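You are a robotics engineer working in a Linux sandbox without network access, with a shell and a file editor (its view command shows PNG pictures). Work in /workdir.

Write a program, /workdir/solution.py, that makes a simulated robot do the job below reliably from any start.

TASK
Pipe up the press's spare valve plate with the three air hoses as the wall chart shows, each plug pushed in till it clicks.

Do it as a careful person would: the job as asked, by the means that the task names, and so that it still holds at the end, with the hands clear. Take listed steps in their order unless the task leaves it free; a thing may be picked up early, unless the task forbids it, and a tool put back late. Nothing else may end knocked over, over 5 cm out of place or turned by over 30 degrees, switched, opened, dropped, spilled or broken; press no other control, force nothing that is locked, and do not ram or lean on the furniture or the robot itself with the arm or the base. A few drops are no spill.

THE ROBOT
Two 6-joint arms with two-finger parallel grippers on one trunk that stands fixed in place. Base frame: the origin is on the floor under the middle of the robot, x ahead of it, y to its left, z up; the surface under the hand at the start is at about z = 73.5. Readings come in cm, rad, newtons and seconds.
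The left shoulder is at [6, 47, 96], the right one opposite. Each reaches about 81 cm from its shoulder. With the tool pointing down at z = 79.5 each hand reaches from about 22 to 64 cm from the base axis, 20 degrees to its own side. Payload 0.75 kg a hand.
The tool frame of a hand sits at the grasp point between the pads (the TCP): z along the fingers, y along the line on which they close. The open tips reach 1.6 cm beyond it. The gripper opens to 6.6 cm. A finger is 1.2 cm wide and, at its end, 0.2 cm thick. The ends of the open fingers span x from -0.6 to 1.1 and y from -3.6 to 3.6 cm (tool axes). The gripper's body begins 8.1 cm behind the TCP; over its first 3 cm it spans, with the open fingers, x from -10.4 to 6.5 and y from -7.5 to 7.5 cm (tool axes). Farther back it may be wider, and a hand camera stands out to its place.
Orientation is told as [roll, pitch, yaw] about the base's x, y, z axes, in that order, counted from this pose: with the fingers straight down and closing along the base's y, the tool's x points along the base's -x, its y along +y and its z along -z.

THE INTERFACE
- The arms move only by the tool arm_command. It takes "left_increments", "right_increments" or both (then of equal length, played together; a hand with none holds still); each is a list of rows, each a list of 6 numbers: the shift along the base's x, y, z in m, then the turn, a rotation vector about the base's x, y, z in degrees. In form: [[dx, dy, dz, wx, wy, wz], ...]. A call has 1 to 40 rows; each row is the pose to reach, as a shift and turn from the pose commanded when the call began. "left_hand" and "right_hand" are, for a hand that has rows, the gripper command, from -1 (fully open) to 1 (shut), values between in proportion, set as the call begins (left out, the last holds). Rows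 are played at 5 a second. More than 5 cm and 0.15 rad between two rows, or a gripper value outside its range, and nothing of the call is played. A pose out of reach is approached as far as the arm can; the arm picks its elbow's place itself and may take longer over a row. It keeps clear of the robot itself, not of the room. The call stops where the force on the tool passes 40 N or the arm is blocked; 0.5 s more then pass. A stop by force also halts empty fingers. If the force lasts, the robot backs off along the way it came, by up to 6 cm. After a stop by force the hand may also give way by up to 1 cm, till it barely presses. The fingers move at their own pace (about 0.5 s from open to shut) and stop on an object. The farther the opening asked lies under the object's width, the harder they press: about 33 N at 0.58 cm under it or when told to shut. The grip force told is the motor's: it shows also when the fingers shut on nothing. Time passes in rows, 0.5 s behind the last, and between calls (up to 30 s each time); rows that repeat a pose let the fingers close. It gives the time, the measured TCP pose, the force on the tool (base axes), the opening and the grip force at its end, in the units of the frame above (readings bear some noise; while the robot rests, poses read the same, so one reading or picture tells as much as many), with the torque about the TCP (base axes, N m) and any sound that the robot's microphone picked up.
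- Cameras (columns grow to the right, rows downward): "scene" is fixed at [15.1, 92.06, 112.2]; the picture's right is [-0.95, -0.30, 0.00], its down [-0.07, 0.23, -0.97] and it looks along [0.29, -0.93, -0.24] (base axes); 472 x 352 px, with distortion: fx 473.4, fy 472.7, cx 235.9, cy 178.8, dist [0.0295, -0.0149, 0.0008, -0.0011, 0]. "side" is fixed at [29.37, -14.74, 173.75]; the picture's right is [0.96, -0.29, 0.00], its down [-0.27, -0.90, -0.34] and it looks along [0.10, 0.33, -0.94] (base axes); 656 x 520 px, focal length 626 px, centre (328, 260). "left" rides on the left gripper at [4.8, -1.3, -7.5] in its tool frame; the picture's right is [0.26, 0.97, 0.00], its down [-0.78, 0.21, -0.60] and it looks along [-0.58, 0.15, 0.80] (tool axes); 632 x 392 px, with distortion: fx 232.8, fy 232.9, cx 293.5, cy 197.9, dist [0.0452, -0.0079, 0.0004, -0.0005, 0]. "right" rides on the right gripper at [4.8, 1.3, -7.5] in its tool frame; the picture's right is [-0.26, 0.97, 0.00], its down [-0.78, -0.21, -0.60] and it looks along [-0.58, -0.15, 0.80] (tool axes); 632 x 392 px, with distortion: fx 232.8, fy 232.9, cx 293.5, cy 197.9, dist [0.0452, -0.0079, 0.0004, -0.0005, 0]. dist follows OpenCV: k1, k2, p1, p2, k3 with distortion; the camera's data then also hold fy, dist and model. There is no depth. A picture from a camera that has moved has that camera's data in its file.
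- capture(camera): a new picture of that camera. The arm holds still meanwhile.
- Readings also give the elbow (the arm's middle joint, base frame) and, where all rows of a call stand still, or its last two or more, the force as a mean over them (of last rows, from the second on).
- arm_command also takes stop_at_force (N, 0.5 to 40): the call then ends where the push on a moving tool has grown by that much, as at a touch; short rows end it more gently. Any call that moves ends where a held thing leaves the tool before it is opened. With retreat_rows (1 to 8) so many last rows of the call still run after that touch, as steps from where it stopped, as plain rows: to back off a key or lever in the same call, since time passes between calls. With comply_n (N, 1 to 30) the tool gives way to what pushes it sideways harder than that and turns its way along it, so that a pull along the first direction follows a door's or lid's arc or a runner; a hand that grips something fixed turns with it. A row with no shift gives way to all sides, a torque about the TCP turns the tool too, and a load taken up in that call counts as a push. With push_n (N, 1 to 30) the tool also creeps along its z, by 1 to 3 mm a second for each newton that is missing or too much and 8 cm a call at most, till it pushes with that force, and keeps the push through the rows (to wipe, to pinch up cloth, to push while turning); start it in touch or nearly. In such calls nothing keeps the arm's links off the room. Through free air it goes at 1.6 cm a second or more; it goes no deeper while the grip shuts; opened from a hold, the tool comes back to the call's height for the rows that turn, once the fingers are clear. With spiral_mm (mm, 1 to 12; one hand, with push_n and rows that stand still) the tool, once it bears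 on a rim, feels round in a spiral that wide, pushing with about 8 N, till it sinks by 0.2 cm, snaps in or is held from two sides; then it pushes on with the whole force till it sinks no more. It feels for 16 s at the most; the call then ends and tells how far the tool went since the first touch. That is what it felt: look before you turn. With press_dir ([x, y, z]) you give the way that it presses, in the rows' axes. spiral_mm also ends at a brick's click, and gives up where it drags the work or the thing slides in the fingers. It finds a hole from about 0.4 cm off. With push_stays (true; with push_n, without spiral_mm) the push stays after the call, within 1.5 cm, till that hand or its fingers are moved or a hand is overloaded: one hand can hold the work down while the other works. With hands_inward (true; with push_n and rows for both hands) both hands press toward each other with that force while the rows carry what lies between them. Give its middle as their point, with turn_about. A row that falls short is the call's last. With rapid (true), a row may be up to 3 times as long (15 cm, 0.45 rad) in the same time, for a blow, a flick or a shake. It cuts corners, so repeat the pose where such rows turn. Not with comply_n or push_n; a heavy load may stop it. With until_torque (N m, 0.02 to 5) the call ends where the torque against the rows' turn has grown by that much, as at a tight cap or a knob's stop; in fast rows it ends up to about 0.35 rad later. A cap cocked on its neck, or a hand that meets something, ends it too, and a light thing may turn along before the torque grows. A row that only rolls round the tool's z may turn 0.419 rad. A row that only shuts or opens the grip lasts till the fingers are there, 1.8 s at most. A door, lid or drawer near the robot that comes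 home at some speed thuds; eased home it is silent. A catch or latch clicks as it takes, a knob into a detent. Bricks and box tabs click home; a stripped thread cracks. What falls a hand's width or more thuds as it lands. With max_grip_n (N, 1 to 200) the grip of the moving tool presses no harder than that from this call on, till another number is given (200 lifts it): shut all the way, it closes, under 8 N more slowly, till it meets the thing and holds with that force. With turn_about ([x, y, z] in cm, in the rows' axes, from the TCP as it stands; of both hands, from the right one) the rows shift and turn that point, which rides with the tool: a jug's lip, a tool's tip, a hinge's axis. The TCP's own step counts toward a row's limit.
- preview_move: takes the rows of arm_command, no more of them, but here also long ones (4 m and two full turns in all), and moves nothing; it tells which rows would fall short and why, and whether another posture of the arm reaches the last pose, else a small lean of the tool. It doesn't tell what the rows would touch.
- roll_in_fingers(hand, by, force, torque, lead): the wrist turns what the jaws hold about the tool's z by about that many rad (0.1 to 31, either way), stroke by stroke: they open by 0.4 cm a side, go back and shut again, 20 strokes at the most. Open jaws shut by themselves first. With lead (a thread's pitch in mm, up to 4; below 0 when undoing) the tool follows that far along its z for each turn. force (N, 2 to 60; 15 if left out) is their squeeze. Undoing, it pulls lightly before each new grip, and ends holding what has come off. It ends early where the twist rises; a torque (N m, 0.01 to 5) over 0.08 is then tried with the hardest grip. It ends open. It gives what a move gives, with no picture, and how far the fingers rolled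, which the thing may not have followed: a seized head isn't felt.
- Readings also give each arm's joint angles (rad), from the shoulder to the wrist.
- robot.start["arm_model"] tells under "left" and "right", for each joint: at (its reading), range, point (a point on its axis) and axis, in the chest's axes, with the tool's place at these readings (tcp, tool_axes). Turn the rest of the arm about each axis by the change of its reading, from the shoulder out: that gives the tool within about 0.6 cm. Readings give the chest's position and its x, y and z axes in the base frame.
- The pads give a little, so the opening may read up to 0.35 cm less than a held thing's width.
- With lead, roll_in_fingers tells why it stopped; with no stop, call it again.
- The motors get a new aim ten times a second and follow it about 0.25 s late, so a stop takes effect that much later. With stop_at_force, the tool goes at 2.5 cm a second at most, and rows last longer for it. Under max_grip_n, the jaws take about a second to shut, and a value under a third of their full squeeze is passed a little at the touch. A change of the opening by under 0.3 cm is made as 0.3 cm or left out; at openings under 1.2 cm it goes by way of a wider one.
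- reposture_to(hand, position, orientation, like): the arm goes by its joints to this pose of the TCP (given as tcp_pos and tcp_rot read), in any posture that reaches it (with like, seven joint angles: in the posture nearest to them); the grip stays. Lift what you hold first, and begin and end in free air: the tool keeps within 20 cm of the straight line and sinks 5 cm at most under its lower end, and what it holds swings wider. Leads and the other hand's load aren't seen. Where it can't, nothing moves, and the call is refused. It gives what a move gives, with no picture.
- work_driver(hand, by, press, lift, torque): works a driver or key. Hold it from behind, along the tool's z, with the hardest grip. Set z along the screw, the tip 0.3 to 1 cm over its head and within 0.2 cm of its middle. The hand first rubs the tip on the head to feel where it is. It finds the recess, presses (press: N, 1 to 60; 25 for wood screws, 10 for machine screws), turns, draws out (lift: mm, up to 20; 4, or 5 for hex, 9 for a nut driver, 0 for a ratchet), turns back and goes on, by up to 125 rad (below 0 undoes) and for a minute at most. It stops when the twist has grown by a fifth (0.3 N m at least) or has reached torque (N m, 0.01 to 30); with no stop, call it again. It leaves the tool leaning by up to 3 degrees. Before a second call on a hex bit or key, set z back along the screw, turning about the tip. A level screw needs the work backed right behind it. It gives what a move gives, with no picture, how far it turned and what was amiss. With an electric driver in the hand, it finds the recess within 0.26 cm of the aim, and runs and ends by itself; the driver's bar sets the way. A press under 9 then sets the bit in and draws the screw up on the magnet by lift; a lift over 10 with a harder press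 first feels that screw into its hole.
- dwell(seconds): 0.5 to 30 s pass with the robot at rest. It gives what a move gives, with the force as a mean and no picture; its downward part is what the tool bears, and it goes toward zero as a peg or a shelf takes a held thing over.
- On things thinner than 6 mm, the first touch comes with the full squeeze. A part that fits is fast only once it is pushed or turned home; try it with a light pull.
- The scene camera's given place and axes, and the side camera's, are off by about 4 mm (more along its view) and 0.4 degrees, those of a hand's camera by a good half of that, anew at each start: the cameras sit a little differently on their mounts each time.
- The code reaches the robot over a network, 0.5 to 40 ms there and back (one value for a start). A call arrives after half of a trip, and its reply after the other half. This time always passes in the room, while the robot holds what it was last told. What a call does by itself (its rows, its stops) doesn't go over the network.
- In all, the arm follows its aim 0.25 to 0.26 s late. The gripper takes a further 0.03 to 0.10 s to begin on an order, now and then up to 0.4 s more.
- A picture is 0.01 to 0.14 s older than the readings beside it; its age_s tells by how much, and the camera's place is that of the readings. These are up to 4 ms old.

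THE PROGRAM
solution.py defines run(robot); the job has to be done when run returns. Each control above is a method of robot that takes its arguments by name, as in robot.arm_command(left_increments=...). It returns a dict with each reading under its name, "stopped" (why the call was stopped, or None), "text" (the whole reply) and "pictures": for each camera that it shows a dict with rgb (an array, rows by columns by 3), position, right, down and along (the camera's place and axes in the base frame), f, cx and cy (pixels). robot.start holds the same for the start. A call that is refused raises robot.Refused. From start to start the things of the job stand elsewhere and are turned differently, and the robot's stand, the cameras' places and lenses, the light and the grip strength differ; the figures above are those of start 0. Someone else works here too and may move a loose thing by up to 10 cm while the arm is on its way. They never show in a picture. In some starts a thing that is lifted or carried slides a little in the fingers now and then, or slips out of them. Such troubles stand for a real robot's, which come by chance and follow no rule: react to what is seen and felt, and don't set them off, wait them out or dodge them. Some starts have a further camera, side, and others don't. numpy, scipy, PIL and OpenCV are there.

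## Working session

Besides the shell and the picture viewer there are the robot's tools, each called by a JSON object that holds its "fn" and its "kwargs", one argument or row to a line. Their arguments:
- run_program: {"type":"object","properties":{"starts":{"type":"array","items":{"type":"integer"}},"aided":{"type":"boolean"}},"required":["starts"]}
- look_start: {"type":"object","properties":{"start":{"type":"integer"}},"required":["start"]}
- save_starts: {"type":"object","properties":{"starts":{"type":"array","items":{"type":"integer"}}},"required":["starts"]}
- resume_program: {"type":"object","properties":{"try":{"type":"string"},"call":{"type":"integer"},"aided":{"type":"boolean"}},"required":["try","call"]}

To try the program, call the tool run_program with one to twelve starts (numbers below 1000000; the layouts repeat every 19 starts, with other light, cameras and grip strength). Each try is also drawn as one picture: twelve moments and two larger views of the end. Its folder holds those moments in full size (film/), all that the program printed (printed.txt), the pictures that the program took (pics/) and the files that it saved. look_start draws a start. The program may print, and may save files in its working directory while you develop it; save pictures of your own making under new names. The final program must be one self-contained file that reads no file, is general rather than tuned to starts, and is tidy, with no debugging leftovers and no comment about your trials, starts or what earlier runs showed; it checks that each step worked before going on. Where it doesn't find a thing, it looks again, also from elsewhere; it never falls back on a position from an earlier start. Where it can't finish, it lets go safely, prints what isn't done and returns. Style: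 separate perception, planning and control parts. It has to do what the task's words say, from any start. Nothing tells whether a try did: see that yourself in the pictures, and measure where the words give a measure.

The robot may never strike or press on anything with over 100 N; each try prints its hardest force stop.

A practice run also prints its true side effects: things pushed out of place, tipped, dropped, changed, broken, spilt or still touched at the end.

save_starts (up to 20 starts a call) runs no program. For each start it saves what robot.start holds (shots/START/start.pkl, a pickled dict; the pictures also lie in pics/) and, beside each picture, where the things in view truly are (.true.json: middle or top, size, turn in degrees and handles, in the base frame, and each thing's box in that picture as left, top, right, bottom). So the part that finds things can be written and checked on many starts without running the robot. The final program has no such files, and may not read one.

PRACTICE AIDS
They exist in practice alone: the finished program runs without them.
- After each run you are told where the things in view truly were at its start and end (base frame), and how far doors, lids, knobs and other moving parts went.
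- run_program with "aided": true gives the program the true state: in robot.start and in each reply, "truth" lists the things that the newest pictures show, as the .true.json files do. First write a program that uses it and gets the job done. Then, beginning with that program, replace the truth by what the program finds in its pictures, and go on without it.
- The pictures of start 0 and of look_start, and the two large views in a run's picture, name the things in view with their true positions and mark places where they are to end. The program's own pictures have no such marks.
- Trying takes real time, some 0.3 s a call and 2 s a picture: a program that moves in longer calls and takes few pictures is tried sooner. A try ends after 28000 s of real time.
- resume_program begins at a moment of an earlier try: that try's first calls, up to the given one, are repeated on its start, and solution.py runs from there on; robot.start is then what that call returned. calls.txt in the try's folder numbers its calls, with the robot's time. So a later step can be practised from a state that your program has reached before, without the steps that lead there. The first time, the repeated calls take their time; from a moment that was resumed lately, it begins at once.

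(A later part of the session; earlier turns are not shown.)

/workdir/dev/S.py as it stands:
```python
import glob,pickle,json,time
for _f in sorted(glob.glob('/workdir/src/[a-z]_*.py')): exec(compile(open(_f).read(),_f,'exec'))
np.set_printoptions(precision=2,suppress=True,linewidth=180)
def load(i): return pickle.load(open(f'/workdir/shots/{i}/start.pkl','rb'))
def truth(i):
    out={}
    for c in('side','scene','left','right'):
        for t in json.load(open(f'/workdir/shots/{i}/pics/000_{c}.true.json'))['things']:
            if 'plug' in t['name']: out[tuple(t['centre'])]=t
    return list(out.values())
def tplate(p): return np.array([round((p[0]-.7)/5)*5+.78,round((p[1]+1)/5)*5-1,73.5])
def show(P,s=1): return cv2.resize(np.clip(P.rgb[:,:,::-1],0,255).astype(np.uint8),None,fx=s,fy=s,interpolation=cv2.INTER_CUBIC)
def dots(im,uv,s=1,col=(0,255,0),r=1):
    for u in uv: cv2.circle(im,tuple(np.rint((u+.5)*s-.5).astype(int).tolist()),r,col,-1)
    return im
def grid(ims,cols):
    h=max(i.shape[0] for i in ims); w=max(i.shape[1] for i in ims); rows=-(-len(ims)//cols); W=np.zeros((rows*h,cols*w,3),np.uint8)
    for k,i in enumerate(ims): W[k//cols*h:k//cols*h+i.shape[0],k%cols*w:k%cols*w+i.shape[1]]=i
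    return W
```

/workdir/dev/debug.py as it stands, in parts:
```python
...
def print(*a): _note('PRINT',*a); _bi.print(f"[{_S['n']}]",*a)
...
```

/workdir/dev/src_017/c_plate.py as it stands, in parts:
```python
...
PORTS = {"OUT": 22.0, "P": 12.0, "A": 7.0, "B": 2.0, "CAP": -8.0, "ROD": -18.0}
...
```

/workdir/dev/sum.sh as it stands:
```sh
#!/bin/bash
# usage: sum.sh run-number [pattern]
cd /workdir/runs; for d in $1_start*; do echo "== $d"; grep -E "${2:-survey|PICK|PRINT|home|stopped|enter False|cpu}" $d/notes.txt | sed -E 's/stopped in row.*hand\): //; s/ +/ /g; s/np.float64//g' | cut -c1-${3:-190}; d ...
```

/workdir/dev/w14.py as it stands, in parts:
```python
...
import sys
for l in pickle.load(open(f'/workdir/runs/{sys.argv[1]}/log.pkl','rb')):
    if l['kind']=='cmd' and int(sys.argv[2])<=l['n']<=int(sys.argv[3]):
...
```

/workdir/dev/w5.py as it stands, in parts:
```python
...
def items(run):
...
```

```bash
cd /workdir; grep -c SHORT runs/021_*/notes.txt; grep -h SHORT runs/021_*/notes.txt | cut -c1-250 | head; dev/sum.sh 021 "enter False|home False|PRINT|no plate|cpu" 150; grep -h DEPTH runs/021_start7[45]/notes.txt
```

```text
runs/021_start59/notes.txt:0
runs/021_start60/notes.txt:0
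runs/021_start62/notes.txt:0
runs/021_start63/notes.txt:0
runs/021_start64/notes.txt:0
runs/021_start66/notes.txt:0
runs/021_start68/notes.txt:0
runs/021_start69/notes.txt:0
runs/021_start70/notes.txt:0
runs/021_start71/notes.txt:0
runs/021_start74/notes.txt:0
runs/021_start75/notes.txt:0
== 021_start59
[321] enter False plug [-2.57 -8.19 4.13 -0.35 -0. ] F [-18.2 8.4 2.7] w 1.28 true [-2.58 -8.2 4.18 0. -1. ]
[339] enter False plug [-2.58 -8.46 4.31 -0.21 -0.19] F [-18.8 7.7 3.9] w 1.28 true [-2.58 -8.5 4.32 0. -1. ]
[399] no plate fit
[401] no plate fit
[406] no plate fit
[482] PRINT All six plugs are home.
[482] cpu 52.956711065
== 021_start60
[152] no plate fit
[154] no plate fit
[159] no plate fit
[218] no plate fit
[220] no plate fit
[225] no plate fit
[354] no plate fit
[359] no plate fit
[427] PRINT All six plugs are home.
[427] cpu 48.300676787
== 021_start62
[ 9] no plate fit
[ 11] no plate fit
[ 16] no plate fit
[203] no plate fit
[259] no plate fit
[261] no plate fit
[263] no plate fit
[268] no plate fit
[407] enter False plug [ -2.7 -17.87 4.15 0.56 -0.7 ] F [-20.9 -6.8 2.9] w 1.27 true [ -2.58 -17.9 4.1 0. -1. ]
[429] enter False plug [ -2.64 -17.73 4.13 0.8 -0.89] F [-20.6 -6.4 3.7] w 1.27 true [ -2.58 -17.7 4.1 0. -1. ]
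[449] enter False plug [ -2.66 -17.65 4.09 0.5 -0.51] F [-16.6 -4.7 3. ] w 1.27 true [ -2.58 -17.6 4.03 0. -1. ]
[469] enter False plug [ -2.62 -17.94 3.85 0.45 -0.61] F [-16.5 -3.6 3.5] w 1.27 true [ -2.58 -17.9 3.8 0. -1. ]
[487] enter False plug [ -2.63 -17.67 4.12 0.16 -0.27] F [-21.4 -6.6 2.9] w 1.27 true [ -2.58 -17.7 4.07 0. -1. ]
[491] PRINT the yellow plug did not click into ROD
[507] no plate fit
[509] no plate fit
[514] no plate fit
[533] enter False plug [ -2.55 -17.85 4.18 0.11 -0.4 ] F [-20.4 -7.9 4.4] w 1.27 true [ -2.58 -17.8 4.2 -1. -1. ]
[603] PRINT All six plugs are home.
[603] cpu 68.656545195
== 021_start63
[ 96] no plate fit
[ 98] no plate fit
[103] no plate fit
[124] enter False plug [ -2.6 -17.93 4.16 0.04 -0.01] F [-20.3 -7.5 3.4] w 1.28 true [ -2.58 -17.9 4.12 0. -1. ]
[364] no plate fit
[388] no plate fit
[447] no plate fit
[449] no plate fit
[451] no plate fit
[456] no plate fit
[532] PRINT All six plugs are home.
[532] cpu 58.903566501
== 021_start64
[435] PRINT All six plugs are home.
[435] cpu 45.967484626
== 021_start66
[225] no plate fit
[227] no plate fit
[229] no plate fit
[234] no plate fit
[435] PRINT All six plugs are home.
[435] cpu 42.829768871999995
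== 021_start68
[ 11] no plate fit
[ 16] no plate fit
[ 89] no plate fit
[367] no plate fit
[369] no plate fit
[371] no plate fit
[376] no plate fit
[455] PRINT All six plugs are home.
[455] cpu 50.857140215
== 021_start69
[186] enter False plug [-2.63 1.78 4.06 -0.38 -0.56] F [-20.9 5.9 3.5] w 1.34 true [-2.58 1.8 4.1 -1. -1. ]
[332] enter False plug [-2.57 -8.4 4.26 -0.72 -0.12] F [-15.7 2.7 4.3] w 1.34 true [-2.58 -8.4 4.32 -1. -1. ]
[389] no plate fit
[391] no plate fit
[396] no plate fit
[472] PRINT All six plugs are home.
[472] cpu 48.906455167
== 021_start70
[261] no plate fit
[263] no plate fit
[268] no plate fit
[393] no plate fit
[395] no plate fit
[397] no plate fit
[402] no plate fit
[475] PRINT All six plugs are home.
[475] cpu 54.639154438
== 021_start71
[444] PRINT All six plugs are home.
[444] cpu 45.120539465
== 021_start74
[ 87] no plate fit
[ 92] no plate fit
[225] enter False plug [-2.61 1.76 4.24 -0.04 -0.19] F [-21.1 5.4 2. ] w 1.35 true [-2.58 2. 3.78 4. -9. ]
[245] enter False plug [-2.64 1.83 3.72 2.09 -9.87] F [-22.3 5.5 3.3] w 1.35 true [ -2.58 1.9 3.62 4. -10. ]
[432] no plate fit
[434] no plate fit
[439] no plate fit
[509] PRINT All six plugs are home.
[509] cpu 66.558147218
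== 021_start75
[102] no plate fit
[252] no plate fit
[257] no plate fit
[380] no plate fit
[399] enter False plug [ -2.67 -17.66 4.48 0.11 -0.43] F [-19.9 -7.4 3.9] w 1.28 true [ -2.58 -17.7 4.47 1. 0. ]
[523] PRINT the blue plug was pushed again in A and needs another look
[543] PRINT All six plugs are home.
[543] cpu 56.570269912
[490]    DEPTH OUT -0.03 [np.float64(0.0)]
[493]    DEPTH P 0.01 [np.float64(0.0)]
[496]    DEPTH A -0.05 [np.float64(-0.1)]
[499]    DEPTH B 0.01 [np.float64(0.0)]
[502]    DEPTH CAP 0.02 [np.float64(0.0)]
[506]    DEPTH ROD 0.02 [np.float64(0.0)]
[480]    DEPTH OUT 0.0 [np.float64(0.0)]
[483]    DEPTH P 0.0 [np.float64(0.0)]
[486]    DEPTH A -0.12 [np.float64(-0.1)]
[488]    DEPTH A -0.11 [np.float64(-0.1)]
[490]    DEPTH A -0.11 [np.float64(-0.1)]
[530]    DEPTH A 0.01 [np.float64(0.0)]
[533]    DEPTH B 0.0 [np.float64(0.0)]
[536]    DEPTH CAP -0.05 [np.float64(0.0)]
[540]    DEPTH ROD -0.05 [np.float64(0.0)]
```

```bash
cd /workdir && awk '/INSERT ROD/{f=1} f' runs/021_start62/notes.txt | sed -E 's/ +/ /g; s/np.float64//g' | cut -c1-170 | head -90
```

```text
[393] INSERT ROD ((0.6148187993507677), 10)
[395] hold [-0.88 -0.01 1.57] 22.0 plug [ -5.33 -17.96 5.54 -0.21 0.83] F [-5.8 -6.3 2.9] w 1.27 true [ -5.38 -18. 5.53 0. 0. ] 94
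[397] hold [-0.87 -0. 1.56] 22.2 plug [ -4.3 -17.9 4.46 0.33 -0.42] F [-6.1 -5.5 1.6] w 1.27 true [ -4.38 -17.9 4.5 0. -1. ] 90
[399] hold [-0.87 0. 1.56] 22.5 plug [ -3.68 -18.01 4.3 -0.21 -0.28] F [-7.8 -6.2 2. ] w 1.27 true [ -3.68 -18. 4.3 -1. -1. ] 88
[401] hold [-0.81 0.01 1.47] 22.4 plug [ -3.28 -17.92 4.47 0.28 0.55] F [-8.6 -6.7 2.1] w 1.27 true [ -3.28 -17.9 4.43 0. 0. ] 91
[404] press plug [ -2.59 -17.87 4.18 0.28 -0.69] F [-15.9 -6.2 3. ] w 1.27 true [ -2.58 -17.9 4.1 0. -1. ] 
[405] press plug [ -2.59 -17.89 4.18 0.66 -0.72] F [-20.1 -9.2 3.7] w 1.27 true [ -2.58 -17.9 4.1 0. -1. ] 
[406] press plug [ -2.59 -17.88 4.16 0.43 -0.78] F [-20.9 -6.8 2.9] w 1.27 true [ -2.58 -17.9 4.1 0. -1. ] 
[407] hold [-0.78 0.02 1.41] 22.5 plug [ -2.7 -17.87 4.15 0.56 -0.7 ] F [-20.9 -6.8 2.9] w 1.27 true [ -2.58 -17.9 4.1 0. -1. ] 89
[407] enter False plug [ -2.7 -17.87 4.15 0.56 -0.7 ] F [-20.9 -6.8 2.9] w 1.27 true [ -2.58 -17.9 4.1 0. -1. ]
[411] hold [-0.86 0. 1.54] 22.3 plug [ -5.93 -17.89 5.63 -0.01 0.58] F [ 8.3 8. -4.3] w 1.27 true [ -5.98 -17.9 5.62 0. 0. ] 99
[413] hold [-0.86 0.01 1.54] 22.1 plug [ -5.22 -17.91 5.75 0.03 0.79] F [-6.9 -6.6 1.3] w 1.27 true [ -5.28 -17.9 5.78 0. 0. ] 102
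[415] hold [-0.87 0. 1.55] 22.0 plug [ -4.41 -17.93 4.47 -0.11 0. ] F [-7.5 -5.8 1.8] w 1.27 true [ -4.48 -17.9 4.47 -1. -1. ] 92
[417] hold [-0.86 -0. 1.54] 22.3 plug [ -3.68 -18.14 4.26 -0.23 -0.55] F [-7.7 -6.6 1.7] w 1.27 true [ -3.68 -18.1 4.28 -1. -1. ] 81
[419] hold [-0.82 0.01 1.47] 22.1 plug [ -3.23 -17.89 4.48 0.16 0.29] F [-7.1 -6.7 0.8] w 1.27 true [ -3.18 -17.9 4.43 0. 0. ] 94
[421] hold [-0.83 0.01 1.49] 22.5 plug [ -3.15 -17.99 4.34 0.1 -0.32] F [-7.3 -4.8 2.7] w 1.27 true [ -3.08 -18. 4.3 0. -1. ] 89
[423] hold [-0.83 0. 1.5 ] 22.0 plug [ -3.04 -17.94 4.38 0.08 0.41] F [-5.7 -5.3 2.3] w 1.27 true [ -2.98 -17.9 4.32 0. 0. ] 92
[426] press plug [ -2.56 -17.75 4.16 0.3 -0.47] F [-18.2 -8.9 2.7] w 1.27 true [ -2.58 -17.7 4.1 0. -1. ] 
[427] press plug [ -2.56 -17.75 4.16 0.44 -0.6 ] F [-19.6 -8.6 3.5] w 1.27 true [ -2.58 -17.7 4.1 0. -1. ] 
[428] press plug [ -2.55 -17.76 4.15 0.55 -0.61] F [-20.6 -6.4 3.7] w 1.27 true [ -2.58 -17.7 4.1 0. -1. ] 
[429] hold [-0.81 0.01 1.46] 22.5 plug [ -2.64 -17.73 4.13 0.8 -0.89] F [-20.6 -6.4 3.7] w 1.27 true [ -2.58 -17.7 4.1 0. -1. ] 95
[429] enter False plug [ -2.64 -17.73 4.13 0.8 -0.89] F [-20.6 -6.4 3.7] w 1.27 true [ -2.58 -17.7 4.1 0. -1. ]
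[433] hold [-0.87 -0. 1.55] 22.2 plug [ -5.96 -17.87 5.67 -0.49 0.65] F [ 8.1 7.9 -4.2] w 1.27 true [ -5.98 -17.9 5.68 0. 0. ] 98
[435] hold [-0.88 0. 1.57] 21.8 plug [ -5.13 -17.95 5.82 0.28 0.94] F [-4. -2. 2.3] w 1.27 true [ -5.18 -17.9 5.82 0. 0. ] 105
[437] hold [-0.87 -0. 1.57] 22.5 plug [ -4.45 -18.03 4.29 0.17 -0.98] F [-5.5 -5. 1.8] w 1.27 true [ -4.48 -18. 4.3 -1. -1. ] 86
[439] hold [-0.86 0. 1.54] 22.3 plug [ -3.62 -18.02 4.42 -0.13 0.53] F [-8.2 -6.8 0.5] w 1.27 true [ -3.58 -18. 4.43 0. 0. ] 92
[441] hold [-0.85 0. 1.52] 22.1 plug [ -3.3 -17.95 4.35 0.15 0. ] F [-5.6 -3.9 2.5] w 1.27 true [ -3.28 -17.9 4.32 0. -1. ] 90
[443] hold [-0.82 0.01 1.47] 22.2 plug [ -3.14 -18.05 4.44 0.05 -0.01] F [-8.3 -6.6 2.1] w 1.27 true [ -3.08 -18. 4.4 0. -1. ] 89
[446] press plug [ -2.6 -17.69 4.14 0.09 -0.49] F [-8.3 -1.5 3.3] w 1.27 true [ -2.58 -17.6 4.03 0. -1. ] 
[447] press plug [ -2.59 -17.69 4.13 0.2 -0.49] F [-16. -4.9 2.7] w 1.27 true [ -2.58 -17.6 4.03 0. -1. ] 
[448] press plug [ -2.58 -17.69 4.12 0.2 -0.49] F [-16.6 -4.7 3. ] w 1.27 true [ -2.58 -17.6 4.03 0. -1. ] 
[449] hold [-0.79 0.01 1.45] 22.4 plug [ -2.66 -17.65 4.09 0.5 -0.51] F [-16.6 -4.7 3. ] w 1.27 true [ -2.58 -17.6 4.03 0. -1. ] 96
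[449] enter False plug [ -2.66 -17.65 4.09 0.5 -0.51] F [-16.6 -4.7 3. ] w 1.27 true [ -2.58 -17.6 4.03 0. -1. ]
[453] hold [-0.85 0. 1.52] 22.0 plug [ -5.99 -17.87 5.67 0.14 0.32] F [ 7.6 7.8 -4.4] w 1.27 true [ -5.98 -17.9 5.62 0. 0. ] 95
[455] hold [-0.87 0. 1.55] 21.6 plug [ -5.24 -18.02 5.71 0.03 0.77] F [-6.9 -5.2 1.8] w 1.27 true [ -5.28 -18. 5.72 0. 0. ] 100
[457] hold [-0.87 0. 1.56] 22.1 plug [ -4.37 -17.85 4.44 0.03 -0.06] F [-8.6 -6.9 2.3] w 1.27 true [ -4.38 -17.8 4.47 0. -1. ] 93
[459] hold [-0.87 -0. 1.55] 21.8 plug [ -3.61 -18. 4.43 -0.1 0.31] F [-7.5 -5.5 1.9] w 1.27 true [ -3.68 -18. 4.43 0. -1. ] 92
[461] hold [-0.84 0. 1.49] 22.2 plug [ -3.3 -17.96 4.36 0.05 -0.33] F [-8.1 -6.3 3.2] w 1.27 true [ -3.28 -17.9 4.3 0. -1. ] 92
[463] hold [-0.81 0.01 1.46] 22.3 plug [ -3.15 -17.91 4.48 0.08 -0.06] F [3. 3.5 0.4] w 1.27 true [ -3.08 -17.9 4.43 0. -1. ] 93
[466] press plug [ -2.61 -17.97 3.93 0.06 -0.94] F [-13.9 -6.2 3.5] w 1.27 true [ -2.58 -17.9 3.8 0. -1. ] 
[467] press plug [ -2.6 -17.96 3.91 -0.03 -0.78] F [-10.3 0.5 4.7] w 1.27 true [ -2.58 -17.9 3.8 0. -1. ] 
[468] press plug [ -2.6 -17.96 3.9 0. -0.78] F [-16.5 -3.6 3.5] w 1.27 true [ -2.58 -17.9 3.8 0. -1. ] 
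[469] hold [-0.82 0.01 1.49] 22.3 plug [ -2.62 -17.94 3.85 0.45 -0.61] F [-16.5 -3.6 3.5] w 1.27 true [ -2.58 -17.9 3.8 0. -1. ] 87
[469] enter False plug [ -2.62 -17.94 3.85 0.45 -0.61] F [-16.5 -3.6 3.5] w 1.27 true [ -2.58 -17.9 3.8 0. -1. ]
[473] hold [-0.89 -0.01 1.58] 21.9 plug [ -5.96 -17.94 5.62 -0.23 0.57] F [ 9.1 9. -3.6] w 1.27 true [ -6.08 -17.9 5.62 0. 0. ] 94
[475] hold [-0.88 0. 1.56] 21.9 plug [ -5.27 -17.95 5.69 0.11 0.6 ] F [-8.1 -6. 1.6] w 1.27 true [ -5.28 -17.9 5.72 0. 0. ] 100
[477] hold [-0.86 0.01 1.55] 22.3 plug [ -4.39 -17.9 4.45 0.17 -0.22] F [-8. -6.4 1.4] w 1.27 true [ -4.38 -17.9 4.47 0. -1. ] 92
[479] hold [-0.86 0. 1.52] 21.8 plug [ -3.65 -17.99 4.33 0.13 0.33] F [-8.1 -7.2 1. ] w 1.27 true [ -3.68 -18. 4.32 0. -1. ] 88
[481] hold [-0.82 0.01 1.49] 22.4 plug [ -3.26 -17.98 4.44 0.07 -0.61] F [-8.6 -8.2 2.6] w 1.27 true [ -3.18 -18. 4.4 0. -1. ] 91
[484] press plug [ -2.58 -17.69 4.16 0.13 -0.67] F [-11.9 -3.8 4.9] w 1.27 true [ -2.58 -17.7 4.1 0. -1. ] 
[485] press plug [ -2.58 -17.69 4.15 0.3 -0.67] F [-18.5 -8. 3.1] w 1.27 true [ -2.58 -17.7 4.07 0. -1. ] 
[486] press plug [ -2.57 -17.7 4.15 0.07 -0.73] F [-21.4 -6.6 2.9] w 1.27 true [ -2.58 -17.7 4.07 0. -1. ] 
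[487] hold [-0.81 0.02 1.47] 22.1 plug [ -2.63 -17.67 4.12 0.16 -0.27] F [-21.4 -6.6 2.9] w 1.27 true [ -2.58 -17.7 4.07 0. -1. ] 97
[487] enter False plug [ -2.63 -17.67 4.12 0.16 -0.27] F [-21.4 -6.6 2.9] w 1.27 true [ -2.58 -17.7 4.07 0. -1. ]
[491] hold [-0.88 -0. 1.55] 21.8 plug [ -5.97 -17.89 5.61 -0.24 -0.04] F [ 7.5 8.4 -4.1] w 1.27 true [ -5.98 -17.9 5.6 0. -1. ] 95
[491] PRINT the yellow plug did not click into ROD
[491] PUT
[497] grip 2.8 tcp [-11.49 -17.99 1.92] F [-0.1 0.9 -0.8] w 2.77
[502] survey 2 A/B/CAP/OUT/P y(-10.5 -17.5 0.7|-48 -4|0.65)
[503] PICK yellow [-10.54 -17.51 0.75] -48 right tilt 25 skew 0 cost 2.2 -> ROD None
[505] sight [-10.73 -17.48 0.74] -51 -2 sure 1.00 tcp [-14.03 -14.71 11.04] crowd 0.00
[507] no plate fit
[507] sight [-10.72 -17.44 0.73] -51 -1 sure 1.00 tcp [-12.42 -15.49 6.61] crowd 0.00
[509] no plate fit
[509] sight [-10.77 -17.41 0.73] -51 -4 sure 1.00 tcp [-11.89 -16.2 3.81] crowd 0.00
[512] grip 0.0 tcp [-11.34 -16.73 1.86] F [-3.83 -6.18 -0.4 ] w 1.29
[514] no plate fit
[514] hold [-0.74 0.02 1.32] 16.5 plug [-10.95 -17.67 2.39 -50.46 0.18] F [ 5.1 5.2 -5.3] w 1.29 true [-10.88 -17.7 2.4 -50. 0. ] None
[514] picked plug [-10.95 -17.67 2.39 -50.46 0.18] F [ 5.1 5.2 -5.3] w 1.29 true [-10.88 -17.7 2.4 -50. 0. ]
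[517] hold [-0.76 0. 1.36] 15.3 plug [ -7.09 -17.8 7.35 -1.08 -0.59] F [ 9. 8.5 -3.3] w 1.27 true [ -7.18 -17.8 7.4 -2. -1. ] 96
[517] INSERT ROD ((1.4515755093451168), 15)
[519] hold [-0.75 0.01 1.33] 15.3 plug [ -5.23 -17.94 5.89 -0.33 0.53] F [1.6 1.6 3.3] w 1.27 true [ -5.18 -17.9 5.88 0. 0. ] 109
[521] hold [-0.74 0. 1.32] 15.3 plug [ -4.6 -18. 4.29 -0.2 -0.16] F [-8.2 -5.6 1.9] w 1.27 true [ -4.58 -18. 4.3 0. -1. ] 96
[523] hold [-0.73 0.01 1.31] 15.5 plug [ -3.54 -17.91 4.36 0.65 -0.18] F [-9.1 -6.3 1.6] w 1.27 true [ -3.48 -17.9 4.3 0. -1. ] 95
[525] hold [-0.73 0.02 1.33] 15.5 plug [ -3.3 -18.06 4.26 0.54 0.03] F [-8.1 -5.6 3.1] w 1.27 true [ -3.28 -18.1 4.28 0. -1. ] 89
[527] hold [-0.75 0.02 1.37] 15.7 plug [ -3.03 -17.95 4.38 0.25 0.1 ] F [-7.7 -5.7 0.9] w 1.27 true [ -3.08 -18. 4.4 0. 0. ] 89
[530] press plug [ -2.51 -17.88 4.25 0.07 -0.7 ] F [-11.5 -4.6 4.9] w 1.27 true [ -2.58 -17.9 4.2 -1. -1. ] 
[531] press plug [ -2.5 -17.88 4.23 0.25 -0.66] F [-12.2 -3.3 5.7] w 1.27 true [ -2.58 -17.8 4.2 -1. -1. ] 
[532] press plug [ -2.5 -17.88 4.22 0.26 -0.55] F [-20.4 -7.9 4.4] w 1.27 true [ -2.58 -17.8 4.2 -1. -1. ] 
[533] hold [-0.74 0.01 1.35] 15.6 plug [ -2.55 -17.85 4.18 0.11 -0.4 ] F [-20.4 -7.9 4.4] w 1.27 true [ -2.58 -17.8 4.2 -1. -1. ] 90
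[533] enter False plug [ -2.55 -17.85 4.18 0.11 -0.4 ] F [-20.4 -7.9 4.4] w 1.27 true [ -2.58 -17.8 4.2 -1. -1. ]
[537] hold [-0.74 0. 1.31] 14.7 plug [ -6.11 -17.83 5.78 -0.48 1. ] F [ 9.3 7.9 -4.2] w 1.27 true [ -6.08 -17.8 5.72 0. 0. ] 111
[539] hold [-0.75 0. 1.34] 15.2 plug [ -5.24 -17.97 5.73 -0.05 0.38] F [-7.7 -6.2 2.3] w 1.27 true [ -5.18 -18. 5.7 0. -1. ] 109
[541] hold [-0.76 0.01 1.36] 15.2 plug [ -4.35 -17.97 4.36 0.44 0.1 ] F [-7.3 -6. 2.5] w 1.27 true [ -4.38 -18. 4.38 0. -1. ] 94
[543] hold [-0.73 0.02 1.33] 15.7 plug [ -3.61 -17.93 4.35 0.38 -0.71] F [-9. -6.1 1.8] w 1.27 true [ -3.58 -17.9 4.3 -1. -1. ] 91
[545] hold [-0.74 0.01 1.35] 15.5 plug [ -3.19 -18.02 4.34 -0.2 0.11] F [-8.6 -6.3 2.5] w 1.27 true [ -3.18 -18. 4.32 -1. -1. ] 91
[547] hold [-0.73 0.02 1.33] 15.4 plug [ -3.08 -18.01 4.38 0.02 0.45] F [-8. -5.6 2.5] w 1.27 true [ -3.08 -18. 4.38 0. 0. ] 87
[550] press plug [ -2.49 -17.87 4.38 -0.02 -0.85] F [-19.2 -11.2 5.2] w 1.27 true [ -2.58 -17.9 4.38 -1. 0. ] 
[551] press plug [ -2.47 -17.88 4.38 0.06 -0.86] F [-20.1 -9.1 5.3] w 1.27 true [ -2.58 -17.9 4.38 -1. 0. ] 
[552] press plug [ -2.1 -17.94 4.44 0.42 -0.02] F [-12.2 -3.1 1.8] w 1.27 true [ -2.18 -18. 4.42 0. 2. ] 
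```

```bash
cd /workdir && cat > dev/x3.py <<'E'
from S import *
import sys
rows=[]
for d in sorted(sum([glob.glob(f'/workdir/runs/{r}_start*') for r in sys.argv[1:]],[])):
    L=[l for l in pickle.load(open(d+'/log.pkl','rb')) if l['kind']=='cmd']
    res={int(l[1:l.index(']')]):'True' in l for l in open(d+'/notes.txt') if ' enter ' in l}
    for n,ok in res.items():
        i=max(k for k,l in enumerate(L) if l['n']<n); j=i
        while L[j-1]['phase']=='enter' and n-L[j-1]['n']<=6 and L[j]['n']-L[j-1]['n']==1: j-=1
        seq=L[j-1:i+1]
        if any(l['truth'] is None for l in seq[:3]) or len(seq)<3: continue
        port=min(PORTS,key=lambda p:abs(PORTS[p]-seq[0]['truth'][1]))
        tip=[l['tcp']-seq[0]['tcp'] for l in seq[:3]]
        t0=seq[0]['truth'][:3]+[2.55+0.03,-PORTS[port],-4.45]
        dq=[np.degrees(l['joints']-l['pre'][0]) for l in seq[1:3]]; da=[np.degrees(l['aim']-l['pre'][0]-l['pre'][1]) for l in seq[1:3]]
        rows.append((d[-2:],n,port,seq[0]['arm'][0],ok,t0,t0+tip[1],t0+tip[2],da[0],dq[0],da[1],dq[1],np.degrees(seq[1]['pre'][1])))
for r in rows:
    if not r[4]: print(*r[:5],*r[5:8],'| cmd',r[8][:3],'got',r[9][:3],'| cmd',r[10][:3],'got',r[11][:3],'lag',r[12][:3])
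for port in PORTS:
  for a in 'lr':
    R=[r for r in rows if r[2]==port and r[3]==a]
    if R: print(port,a,len(R),'ok %.2f'%np.mean([r[4] for r in R]),*[f'{np.mean([r[k] for r in R],0)}±{np.std([r[k] for r in R],0)}' for k in (5,6,7)])
E
python dev/x3.py 017 021
```

```text
35 201 CAP l False [-0.2  -0.1   0.35] [-0.08  0.05  0.43] [ 0.02 -0.17  0.3 ] | cmd [ 0.6   0.79 -0.8 ] got [ 0.35 -0.01 -0.37] | cmd [ 0.39  0.73 -1.48] got [ 0.06  0.68 -1.21] lag [-0.09  0.65 -0.35]
35 403 ROD r False [-0.6   0.   -0.05] [-0.02  0.08 -0.14] [ 0.07  0.26 -0.27] | cmd [-0.45  0.74 -1.39] got [-0.44  0.85 -1.65] | cmd [-0.33  0.72 -1.4 ] got [-0.02  0.83 -1.53] lag [-0.17  0.77 -0.27]
35 421 ROD r False [-0.7   0.   -0.08] [-0.05  0.11 -0.12] [ 0.01  0.31 -0.35] | cmd [-0.35  0.92 -1.82] got [-0.35  1.05 -2.13] | cmd [-0.33  0.75 -1.48] got [ 0.    0.92 -1.49] lag [-0.17  0.74 -0.24]
35 443 ROD r False [-0.4   0.    0.02] [-0.1  -0.2  -0.19] [-0.07 -0.04 -0.43] | cmd [-0.26  0.64 -0.67] got [-0.38  0.21  0.02] | cmd [-0.33  0.77 -1.53] got [ 0.08  0.79 -1.18] lag [-0.    0.53 -0.18]
39 195 ROD r False [-0.6   0.   -0.05] [-0.07  0.03 -0.22] [-0.04  0.19 -0.36] | cmd [-0.33  0.84 -1.43] got [-0.36  0.99 -1.8 ] | cmd [-0.36  0.71 -1.42] got [ 0.1   0.57 -0.91] lag [-0.12  0.8  -0.4 ]
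39 213 ROD r False [-0.7   0.   -0.13] [-0.1   0.06 -0.21] [ 0.    0.26 -0.42] | cmd [-0.42  1.12 -2.25] got [-0.35  1.11 -2.34] | cmd [-0.36  0.71 -1.43] got [-0.03  0.93 -1.61] lag [-0.16  0.7  -0.24]
39 356 CAP l False [-0.5   0.    0.08] [-0.22  0.2  -0.13] [-0.02  0.16 -0.23] | cmd [ 0.38  0.87 -1.68] got [ 0.36  0.65 -1.22] | cmd [ 0.39  0.74 -1.49] got [ 0.19  0.62 -1.18] lag [ 0.1   0.94 -0.61]
47 313 B l False [-0.4   0.    0.05] [ 0.03 -0.18  0.48] [ 0.06 -0.29  0.49] | cmd [ 0.83  2.41 -2.28] got [ 0.68  0.08 -1.46] | cmd [ 0.39  0.58 -1.14] got [-0.01  0.2  -0.56] lag [ 0.03 -0.78  0.18]
47 339 B l False [-0.5   0.   -0.08] [ 0.   -0.04  0.37] [ 0.04 -0.33  0.15] | cmd [ 0.35  0.46 -1.13] got [ 0.37  0.27 -1.64] | cmd [ 0.38  0.58 -1.14] got [-0.07  0.73 -1.2 ] lag [ 0.15  0.92 -0.42]
48 209 CAP l False [-0.4   0.    0.08] [-0.1   0.14 -0.09] [ 0.01  0.06 -0.22] | cmd [ 0.32  0.51 -0.76] got [ 0.23  0.57 -0.79] | cmd [ 0.4   0.68 -1.36] got [ 0.11  0.51 -0.88] lag [ 0.01  0.91 -0.46]
48 358 B l False [-0.5   0.   -0.03] [ 0.01  0.09 -0.12] [ 0.05 -0.13 -0.37] | cmd [ 0.26  0.66 -1.06] got [ 0.24  0.68 -0.87] | cmd [ 0.38  0.6  -1.18] got [-0.05  0.66 -0.93] lag [ 0.14  0.9  -0.37]
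49 448 ROD r False [-0.3   0.   -0.02] [-0.24 -0.03  0.05] [0.02 0.15 0.38] | cmd [-0.41  1.69 -0.35] got [-0.17  0.05 -0.18] | cmd [-0.36  0.81 -1.44] got [-0.1   0.37 -1.43] lag [ 0.04 -0.76 -0.35]
53 373 B l False [-0.3   0.1  -0.02] [-0.07  0.17 -0.11] [ 0.08  0.06 -0.39] | cmd [ 0.35  0.52 -1.1 ] got [ 0.35  0.51 -0.96] | cmd [ 0.4   0.61 -1.19] got [ 0.15  0.84 -1.17] lag [ 0.06  0.91 -0.43]
54 201 CAP l False [-0.1   0.    0.15] [ 0.03  0.13 -0.19] [ 0.03 -0.23 -0.42] | cmd [ 0.23  0.5  -0.73] got [ 0.1   0.51 -0.42] | cmd [ 0.41  0.66 -1.32] got [-0.08  0.71 -1.04] lag [ 0.02  0.88 -0.39]
59 321 CAP l False [-0.6   0.1   0.05] [-0.14 -0.09 -0.18] [ 0.   -0.16 -0.28] | cmd [ 0.5   0.73 -1.47] got [ 0.38  0.75 -0.92] | cmd [ 0.44  0.58 -1.14] got [ 0.13  0.32 -0.42] lag [0.16 0.73 0.03]
59 339 CAP l False [-0.7   0.    0.05] [-0.08 -0.12  0.01] [-0.   -0.43 -0.07] | cmd [ 0.48  0.79 -1.53] got [ 0.32  1.25 -2.4 ] | cmd [ 0.44  0.57 -1.13] got [ 0.06  0.62 -1.18] lag [ 0.16  0.88 -0.32]
62 407 ROD r False [-0.7   0.1  -0.02] [-0.04 -0.06 -0.14] [-0.02  0.14 -0.34] | cmd [-0.61  1.09 -2.13] got [-0.75  0.88 -1.9 ] | cmd [-0.34  0.65 -1.27] got [ 0.05  0.74 -1.25] lag [-0.12  0.74 -0.31]
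62 429 ROD r False [-0.4   0.1  -0.13] [-0.03  0.15 -0.22] [ 0.05  0.33 -0.41] | cmd [-0.61  0.75 -1.47] got [-0.19  0.57 -1.12] | cmd [-0.35  0.66 -1.31] got [-0.02  0.7  -1.14] lag [ 0.07  0.64 -0.23]
62 449 ROD r False [-0.5   0.   -0.05] [-0.1   0.17 -0.19] [ 0.03  0.37 -0.39] | cmd [-0.3   0.8  -1.42] got [-0.2   0.76 -1.38] | cmd [-0.35  0.66 -1.31] got [-0.01  0.78 -1.26] lag [-0.12  0.81 -0.45]
62 469 ROD r False [-0.5   0.1  -0.02] [-0.11 -0.09 -0.31] [ 0.01 -0.03 -0.58] | cmd [-0.44  1.65 -1.66] got [-0.4   0.62 -0.81] | cmd [-0.35  0.66 -1.31] got [-0.12  0.69 -0.93] lag [-0.09 -0.18  0.19]
62 487 ROD r False [-0.6   0.   -0.05] [ 0.05  0.13 -0.14] [ 0.06  0.29 -0.4 ] | cmd [-0.31  0.68 -0.96] got [-0.32  0.84 -1.55] | cmd [-0.36  0.65 -1.3 ] got [ 0.12  0.57 -0.64] lag [-0.17  0.75 -0.33]
62 533 ROD r False [-0.5   0.   -0.05] [-0.24  0.01 -0.13] [ 0.    0.08 -0.21] | cmd [-0.52  0.64 -1.05] got [-0.28  0.41 -0.77] | cmd [-0.34  0.72 -1.44] got [-0.15  0.75 -1.44] lag [ 0.11  0.7  -0.42]
63 124 ROD r False [-0.4   0.    0.02] [-0.11 -0.   -0.16] [ 0.    0.12 -0.25] | cmd [-0.61  0.55 -0.91] got [-0.27  0.52 -0.82] | cmd [-0.41  0.61 -1.21] got [-0.09  0.6  -1.09] lag [ 0.11  0.79 -0.43]
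69 186 B l False [-0.6   0.   -0.05] [-0.08 -0.04 -0.12] [-0.01 -0.21 -0.39] | cmd [ 0.27  0.41 -0.61] got [ 0.14  0.56 -0.74] | cmd [ 0.4   0.56 -1.08] got [ 0.07  0.67 -0.79] lag [ 0.1   0.89 -0.41]
69 332 CAP l False [-0.7  -0.1   0.05] [-0.01 -0.22  0.06] [ 0.01 -0.37 -0.06] | cmd [ 0.63  0.76 -1.66] got [ 0.59  0.99 -2.  ] | cmd [ 0.44  0.56 -1.1 ] got [ 0.01  0.49 -0.86] lag [ 0.15  0.83 -0.25]
74 225 B l False [-0.4   0.3  -0.45] [-0.06  0.19 -0.44] [ 0.05 -0.   -0.66] | cmd [ 0.26  0.61 -1.27] got [ 0.21  0.52 -0.94] | cmd [ 0.31  0.79 -1.57] got [ 0.02  0.9  -1.41] lag [ 0.13  0.9  -0.33]
74 245 B l False [-0.5   0.1  -0.55] [ 0.05  0.09 -0.61] [ 0.07 -0.03 -0.8 ] | cmd [ 0.37  0.87 -1.8 ] got [ 0.39  1.38 -2.73] | cmd [ 0.31  0.77 -1.51] got [ 0.02  0.59 -0.83] lag [ 0.17  0.92 -0.47]
75 399 ROD r False [-0.3  -0.1  -0.33] [0.06 0.15 0.23] [0.16 0.27 0.11] | cmd [-1.76  1.07 -6.06] got [-1.39  0.98 -5.47] | cmd [-0.38  0.6  -1.23] got [-0.1   0.5  -0.91] lag [0.08 0.9  0.18]
OUT l 24 ok 1.00 [-0.57  0.03  0.07]±[0.11 0.06 0.05] [-0.07  0.02  0.04]±[0.11 0.07 0.07] [0.24 0.01 0.03]±[0.09 0.03 0.07]
P l 24 ok 1.00 [-0.6  -0.02  0.06]±[0.1  0.06 0.05] [-0.11 -0.    0.05]±[0.09 0.06 0.06] [ 0.21 -0.01  0.01]±[0.08 0.05 0.04]
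A l 24 ok 1.00 [-0.55  0.    0.04]±[0.09 0.06 0.05] [-0.02 -0.01  0.03]±[0.08 0.07 0.06] [ 0.23 -0.04 -0.  ]±[0.1  0.07 0.07]
B l 31 ok 0.77 [-0.51  0.01 -0.05]±[0.13 0.09 0.17] [ 0.02  0.02 -0.02]±[0.08 0.09 0.19] [ 0.18 -0.07 -0.08]±[0.13 0.09 0.24]
CAP l 30 ok 0.77 [-0.53 -0.02  0.05]±[0.17 0.05 0.09] [-0.05  0.02  0.02]±[0.12 0.09 0.12] [ 0.16 -0.07 -0.03]±[0.12 0.12 0.14]
ROD l 8 ok 1.00 [-0.53 -0.03 -0.05]±[0.12 0.04 0.05] [ 0.04 -0.02 -0.  ]±[0.08 0.08 0.04] [ 0.17 -0.12 -0.03]±[0.08 0.06 0.07]
ROD r 30 ok 0.53 [-0.5   0.   -0.03]±[0.15 0.06 0.08] [-0.07  0.03 -0.06]±[0.09 0.1  0.13] [ 0.09  0.13 -0.15]±[0.08 0.11 0.22]
```

```bash
cd /workdir && cat > dev/x4.py <<'E'
from S import *
import sys
rows=[]
for d in sorted(sum([glob.glob(f'/workdir/runs/{r}_start*') for r in sys.argv[1:]],[])):
    L=[l for l in pickle.load(open(d+'/log.pkl','rb')) if l['kind']=='cmd']
    res={int(l[1:l.index(']')]):'True' in l for l in open(d+'/notes.txt') if ' enter ' in l}
    for n,ok in res.items():
        i=max(k for k,l in enumerate(L) if l['n']<n); j=i
        while L[j-1]['phase']=='enter' and n-L[j-1]['n']<=6 and L[j]['n']-L[j-1]['n']==1: j-=1
        if L[j]['phase']!='enter' or L[j]['truth'] is None: continue
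        l=L[j]; port=min(PORTS,key=lambda p:abs(PORTS[p]-l['truth'][1]))
        lag=np.degrees(l['aim']-l['joints']); cmd=np.degrees(l['aim']-l['pre'][0]-l['pre'][1])
        rows.append((d[-2:],port,l['arm'][0],ok,lag,cmd,np.degrees(l['pre'][1]),np.degrees(l['joints']-l['pre'][0]),l['J'][2]*np.pi/180,l['J'][1]*np.pi/180))
for port,a in (('ROD','r'),('CAP','l'),('B','l'),('OUT','l')):
    R=[r for r in rows if r[1]==port and r[2]==a]
    print(port,'dz/dq',np.mean([r[8] for r in R],0),'dy/dq',np.mean([r[9] for r in R],0))
    for r in R[:30 if port=='ROD' else 12]: print(' ',r[0],int(r[3]),'lag',r[4],'got',r[7],'prelag',r[6][:3])
E
python dev/x4.py 017 021
```

```text
ROD dz/dq [ 0.   -1.01 -0.56 -0.04 -0.1   0.  ] dy/dq [ 0.76 -0.21 -0.41  0.15 -0.26  0.  ]
  35 0 lag [-0.19  0.65 -0.01  0.15 -0.08 -0.05] got [-0.44  0.85 -1.65  0.61  0.59 -1.31] prelag [-0.17  0.77 -0.27]
  35 0 lag [-0.17  0.61  0.06  0.14 -0.11 -0.23] got [-0.35  1.05 -2.13  0.07  1.   -0.2 ] prelag [-0.17  0.74 -0.24]
  35 0 lag [ 0.12  0.95 -0.88 -0.47  0.36  0.35] got [-0.38  0.21  0.02  0.18 -0.5  -0.52] prelag [-0.    0.53 -0.18]
  35 1 lag [-0.22  0.51  0.61  0.05 -0.79  0.03] got [-0.47  0.99 -2.38  0.83  1.61 -1.9 ] prelag [-0.14  0.73 -0.21]
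  39 0 lag [-0.09  0.66 -0.03 -0.16 -0.   -0.  ] got [-0.36  0.99 -1.8   0.29  0.76 -0.75] prelag [-0.12  0.8  -0.4 ]
  39 0 lag [-0.23  0.7  -0.15  0.3  -0.05 -0.33] got [-0.35  1.11 -2.34  0.29  1.47 -1.02] prelag [-0.16  0.7  -0.24]
  39 1 lag [-0.24  0.9  -0.5   0.35  0.15 -0.57] got [-0.33  0.58 -1.09  0.23  0.12 -0.58] prelag [-0.13  0.8  -0.31]
  44 1 lag [-0.11  0.68  0.1  -0.32 -0.31  0.4 ] got [-0.22  0.66 -1.15 -0.31  0.43 -0.47] prelag [-0.15  0.97 -0.44]
  45 1 lag [-0.13  0.94 -0.29  0.26  0.09  0.07] got [-0.49  0.32 -0.89  0.08  0.23 -0.69] prelag [-0.07  0.75 -0.24]
  49 0 lag [-0.2   0.88 -0.53  0.07  0.12 -0.21] got [-0.17  0.05 -0.18  0.27  0.13 -0.13] prelag [ 0.04 -0.76 -0.35]
  49 1 lag [-0.25  0.96 -0.44  0.3   0.28 -0.27] got [-0.28  0.72 -1.49 -0.13  0.53 -0.04] prelag [-0.16  0.87 -0.33]
  51 1 lag [-0.16  0.96 -0.64  0.31  0.13 -0.28] got [-0.02  0.25 -0.23 -0.72  0.17 -0.03] prelag [-0.03  0.92 -0.33]
  52 1 lag [-0.14  0.79 -0.35  0.14  0.47 -0.28] got [-0.55  0.87 -1.53  0.51  0.18 -1.06] prelag [-0.18  0.95 -0.49]
  53 1 lag [-0.13  0.76 -0.07 -0.08 -0.08  0.09] got [-0.2   0.63 -1.34 -0.24  0.67 -0.49] prelag [-0.16  0.73 -0.22]
  54 1 lag [-0.17  0.85 -0.33  0.03  0.43 -0.37] got [-0.32  0.54 -1.02  0.09  0.08 -0.03] prelag [-0.14  0.82 -0.17]
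  62 0 lag [ 0.01  0.95 -0.54 -0.19  0.36  0.34] got [-0.75  0.88 -1.9   1.47  1.27 -1.83] prelag [-0.12  0.74 -0.31]
  62 0 lag [-0.35  0.82 -0.58  1.1   0.66 -1.07] got [-0.19  0.57 -1.12 -0.13  0.6  -0.13] prelag [ 0.07  0.64 -0.23]
  62 0 lag [-0.21  0.85 -0.48  0.01  0.42 -0.15] got [-0.2   0.76 -1.38  0.36  0.53 -0.54] prelag [-0.12  0.81 -0.45]
  62 0 lag [-0.13  0.86 -0.65  0.3   0.23 -0.36] got [-0.4   0.62 -0.81  0.03  0.37 -0.35] prelag [-0.09 -0.18  0.19]
  62 0 lag [-0.16  0.6   0.27 -0.31 -0.55  0.07] got [-0.32  0.84 -1.55 -0.13  0.27 -0.27] prelag [-0.17  0.75 -0.33]
  62 0 lag [-0.14  0.94 -0.69 -0.35  0.53  0.31] got [-0.28  0.41 -0.77  0.49  0.36 -0.46] prelag [ 0.11  0.7  -0.42]
  62 1 lag [-0.15  0.87 -0.47  0.16  0.59 -0.28] got [-0.4   0.71 -1.54  0.6   0.84 -0.56] prelag [-0.16  0.73 -0.28]
  63 0 lag [-0.22  0.83 -0.53  0.49  0.4  -0.48] got [-0.27  0.52 -0.82  0.27  0.3  -0.42] prelag [ 0.11  0.79 -0.43]
  63 1 lag [-0.35  1.29 -1.24  0.65  0.82 -0.81] got [-0.15  0.18 -0.55  0.07  0.32 -0.09] prelag [-0.12  0.82 -0.44]
  64 1 lag [-0.14  0.93 -0.62  0.25  0.58 -0.34] got [-0.52  0.38 -0.64  0.63  0.   -0.89] prelag [0.13 0.32 0.41]
  68 1 lag [-0.    0.66 -0.   -0.43  0.15  0.26] got [-0.25  0.51 -0.89  0.71  0.05 -0.57] prelag [ 0.09  0.92 -0.3 ]
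  70 1 lag [-0.14  0.84 -0.05 -0.34 -0.23 -0.04] got [-0.26  0.18 -0.5   0.12 -0.2  -0.18] prelag [-0.18  0.89 -0.27]
  71 1 lag [-0.15  0.77 -0.27 -0.06  0.05 -0.26] got [-0.18  0.51 -0.86 -0.12  0.42  0.16] prelag [-0.14  0.95 -0.38]
  75 0 lag [-0.3   0.99 -0.41  0.24  0.23 -0.47] got [ -1.39   0.98  -5.47  13.3    5.   -12.22] prelag [0.08 0.9  0.18]
  75 1 lag [-0.09  0.72  0.62 -0.31 -0.54  0.2 ] got [-0.09  0.15 -0.09 -0.8  -0.14  0.55] prelag [-0.12  0.88 -0.32]
CAP dz/dq [ 0.   -1.07 -0.6   0.07 -0.11  0.  ] dy/dq [0.75 0.22 0.42 0.1  0.3  0.  ]
  35 0 lag [ 0.16  1.45 -0.78 -0.17  0.1   0.49] got [ 0.35 -0.01 -0.37 -1.27  0.47  0.99] prelag [-0.09  0.65 -0.35]
  35 1 lag [ 0.15  0.94 -0.54 -0.51  0.29  0.71] got [ 0.44  0.63 -1.07 -0.47  0.12  0.79] prelag [ 0.16  0.81 -0.25]
  39 0 lag [ 0.12  1.16 -1.07 -0.27  0.37  0.36] got [ 0.36  0.65 -1.22 -0.85  1.08  1.26] prelag [ 0.1   0.94 -0.61]
  39 1 lag [ 0.08  0.96 -0.5  -0.5   0.39  0.28] got [ 0.55  0.26 -0.73 -0.61  0.    1.45] prelag [ 0.13  0.89 -0.42]
  44 1 lag [-0.11  0.59  0.16  0.65 -0.06 -0.95] got [ 0.72  0.79 -1.54 -0.89  0.27  1.91] prelag [ 0.08  0.83 -0.22]
  45 1 lag [ 0.14  0.84 -0.25  0.07  0.21  0.1 ] got [ 0.71  0.81 -1.63 -1.14  0.4   1.54] prelag [ 0.17  0.9  -0.39]
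  47 1 lag [ 0.07  0.59  0.13 -0.08 -0.21  0.39] got [ 0.52  0.81 -1.59 -1.23  0.55  1.  ] prelag [ 0.16  0.89 -0.32]
  48 0 lag [ 0.1   0.85 -0.43  0.06  0.02  0.4 ] got [ 0.23  0.57 -0.79  0.19  0.37  0.04] prelag [ 0.01  0.91 -0.46]
  48 1 lag [ 0.2   0.94 -0.6  -0.36  0.25  0.55] got [ 0.43  0.82 -1.47 -0.65  0.66  0.9 ] prelag [ 0.16  0.85 -0.31]
  50 1 lag [ 0.18  0.77 -0.22 -0.21 -0.04  0.03] got [ 0.48  0.77 -1.32  0.06  0.37  0.57] prelag [ 0.15  0.91 -0.5 ]
  51 1 lag [ 0.23  0.9  -0.55 -0.51  0.2   0.68] got [ 0.18  0.66 -0.97  0.87  0.36 -0.42] prelag [ 0.09  0.93 -0.4 ]
  52 1 lag [-0.02  0.79 -0.19  0.38  0.3  -0.41] got [ 0.58  0.38 -0.96 -1.76 -0.08  2.5 ] prelag [ 0.09  0.87 -0.32]
B dz/dq [ 0.   -0.95 -0.53  0.07 -0.06  0.  ] dy/dq [0.75 0.2  0.42 0.12 0.29 0.  ]
  35 1 lag [ 0.03  0.95 -0.13  1.1  -0.47 -0.84] got [ 0.41  0.7  -1.01  0.59 -0.38 -0.13] prelag [ 0.15  0.86 -0.31]
  39 1 lag [ 0.06  0.7   0.02  0.66 -0.48 -0.44] got [ 0.41  0.57 -0.98 -0.45  0.18  0.73] prelag [ 0.09  0.79 -0.49]
  44 1 lag [ 0.11  0.75 -0.18  0.15  0.09 -0.25] got [ 0.2   0.47 -0.89 -0.27  0.25  0.55] prelag [ 0.03  0.91 -0.41]
  45 1 lag [-0.    0.67 -0.01  0.1   0.16  0.22] got [ 0.67  0.84 -1.48 -0.28  0.2   0.46] prelag [ 0.15  0.87 -0.31]
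  47 0 lag [ 0.18  1.55 -0.63  0.18  0.38 -0.54] got [ 0.68  0.08 -1.46 -3.29  0.34  4.02] prelag [ 0.03 -0.78  0.18]
  47 0 lag [ 0.13  1.1   0.08  0.7  -0.63 -0.68] got [ 0.37  0.27 -1.64 -1.36  1.21  1.63] prelag [ 0.15  0.92 -0.42]
  47 1 lag [ 0.1   1.1  -0.69 -0.16 -0.14  0.33] got [ 0.44  0.31 -0.51  0.43  0.01  0.18] prelag [ 0.19  0.88 -0.33]
  48 0 lag [ 0.16  0.87 -0.57 -0.31  0.15  0.68] got [ 0.24  0.68 -0.87  0.95  0.13 -1.25] prelag [ 0.14  0.9  -0.37]
  48 1 lag [ 0.2   0.92 -0.49 -0.46  0.09  0.52] got [ 0.33  0.32 -0.53  0.63 -0.31  0.04] prelag [ 0.14  0.82 -0.2 ]
  49 1 lag [ 0.05  0.82 -0.14  0.14  0.04 -0.05] got [ 0.62  0.83 -1.66 -0.62  0.87  0.74] prelag [ 0.13  0.83 -0.26]
  50 1 lag [ 0.12  1.03 -0.41  0.12  0.12 -0.27] got [ 0.43  0.59 -1.18 -0.31  0.48  0.78] prelag [ 0.12  0.88 -0.38]
  51 1 lag [ 0.01  0.69 -0.16  0.13  0.05 -0.03] got [ 0.72  0.79 -1.41 -0.68  0.46  0.95] prelag [ 0.13  0.76 -0.16]
OUT dz/dq [ 0.   -0.79 -0.45  0.02 -0.07  0.  ] dy/dq [0.75 0.1  0.25 0.16 0.17 0.  ]
  35 1 lag [-0.14  0.61  0.08  0.27  0.02 -0.53] got [ 0.81  1.02 -1.84 -1.54  0.44  2.29] prelag [ 0.15  0.89 -0.36]
  39 1 lag [-0.08  0.78 -0.24  0.07  0.02 -0.33] got [-0.06  0.28 -0.34  0.31 -0.34 -0.16] prelag [-0.15  0.87 -0.47]
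  44 1 lag [ 0.17  0.59 -0.02 -0.54 -0.27  0.71] got [ 0.25  0.75 -1.22  0.17  0.77 -0.2 ] prelag [ 0.08  0.78 -0.2 ]
  45 1 lag [-0.07  0.83 -0.51  0.36  0.52 -0.56] got [ 0.58  0.75 -1.21 -1.3   0.64  1.72] prelag [ 0.14  0.9  -0.38]
  47 1 lag [ 0.12  0.89 -0.34 -0.21  0.22  0.27] got [ 0.27  0.84 -1.66 -0.25  0.76  0.4 ] prelag [ 0.2   0.94 -0.38]
  48 1 lag [-0.03  0.95 -0.43  0.32  0.1  -0.44] got [ 0.36  0.65 -1.49 -0.57  1.01  0.17] prelag [ 0.13  0.84 -0.38]
  49 1 lag [-0.    0.96 -0.65  0.54  0.04 -0.66] got [ 0.38  0.43 -0.48 -0.27 -0.23  1.11] prelag [ 0.14  0.82 -0.22]
  50 1 lag [ 0.25  0.66 -0.12 -0.35  0.07  0.36] got [ 0.03  0.78 -1.47  0.01  0.72 -0.  ] prelag [ 0.07  0.85 -0.36]
  51 1 lag [ 0.33  0.87 -0.4  -0.37  0.24  0.3 ] got [ 0.07  0.63 -1.11 -0.18  0.38  0.8 ] prelag [ 0.13  0.91 -0.37]
  52 1 lag [ 0.19  0.88 -0.5  -1.24  0.31  1.22] got [ 0.59  0.38 -0.83 -0.44 -0.08  1.2 ] prelag [ 0.12  0.84 -0.25]
  53 1 lag [ 0.17  1.11 -0.83 -0.32  0.78  0.18] got [ 0.21  0.22 -0.8  -0.71  0.5   0.97] prelag [-0.01 -0.84  0.25]
  54 1 lag [ 0.27  0.84 -0.35 -0.19  0.07  0.27] got [ 0.09  0.74 -1.17 -0.38  0.33  0.58] prelag [-0.09  0.89 -0.43]
```

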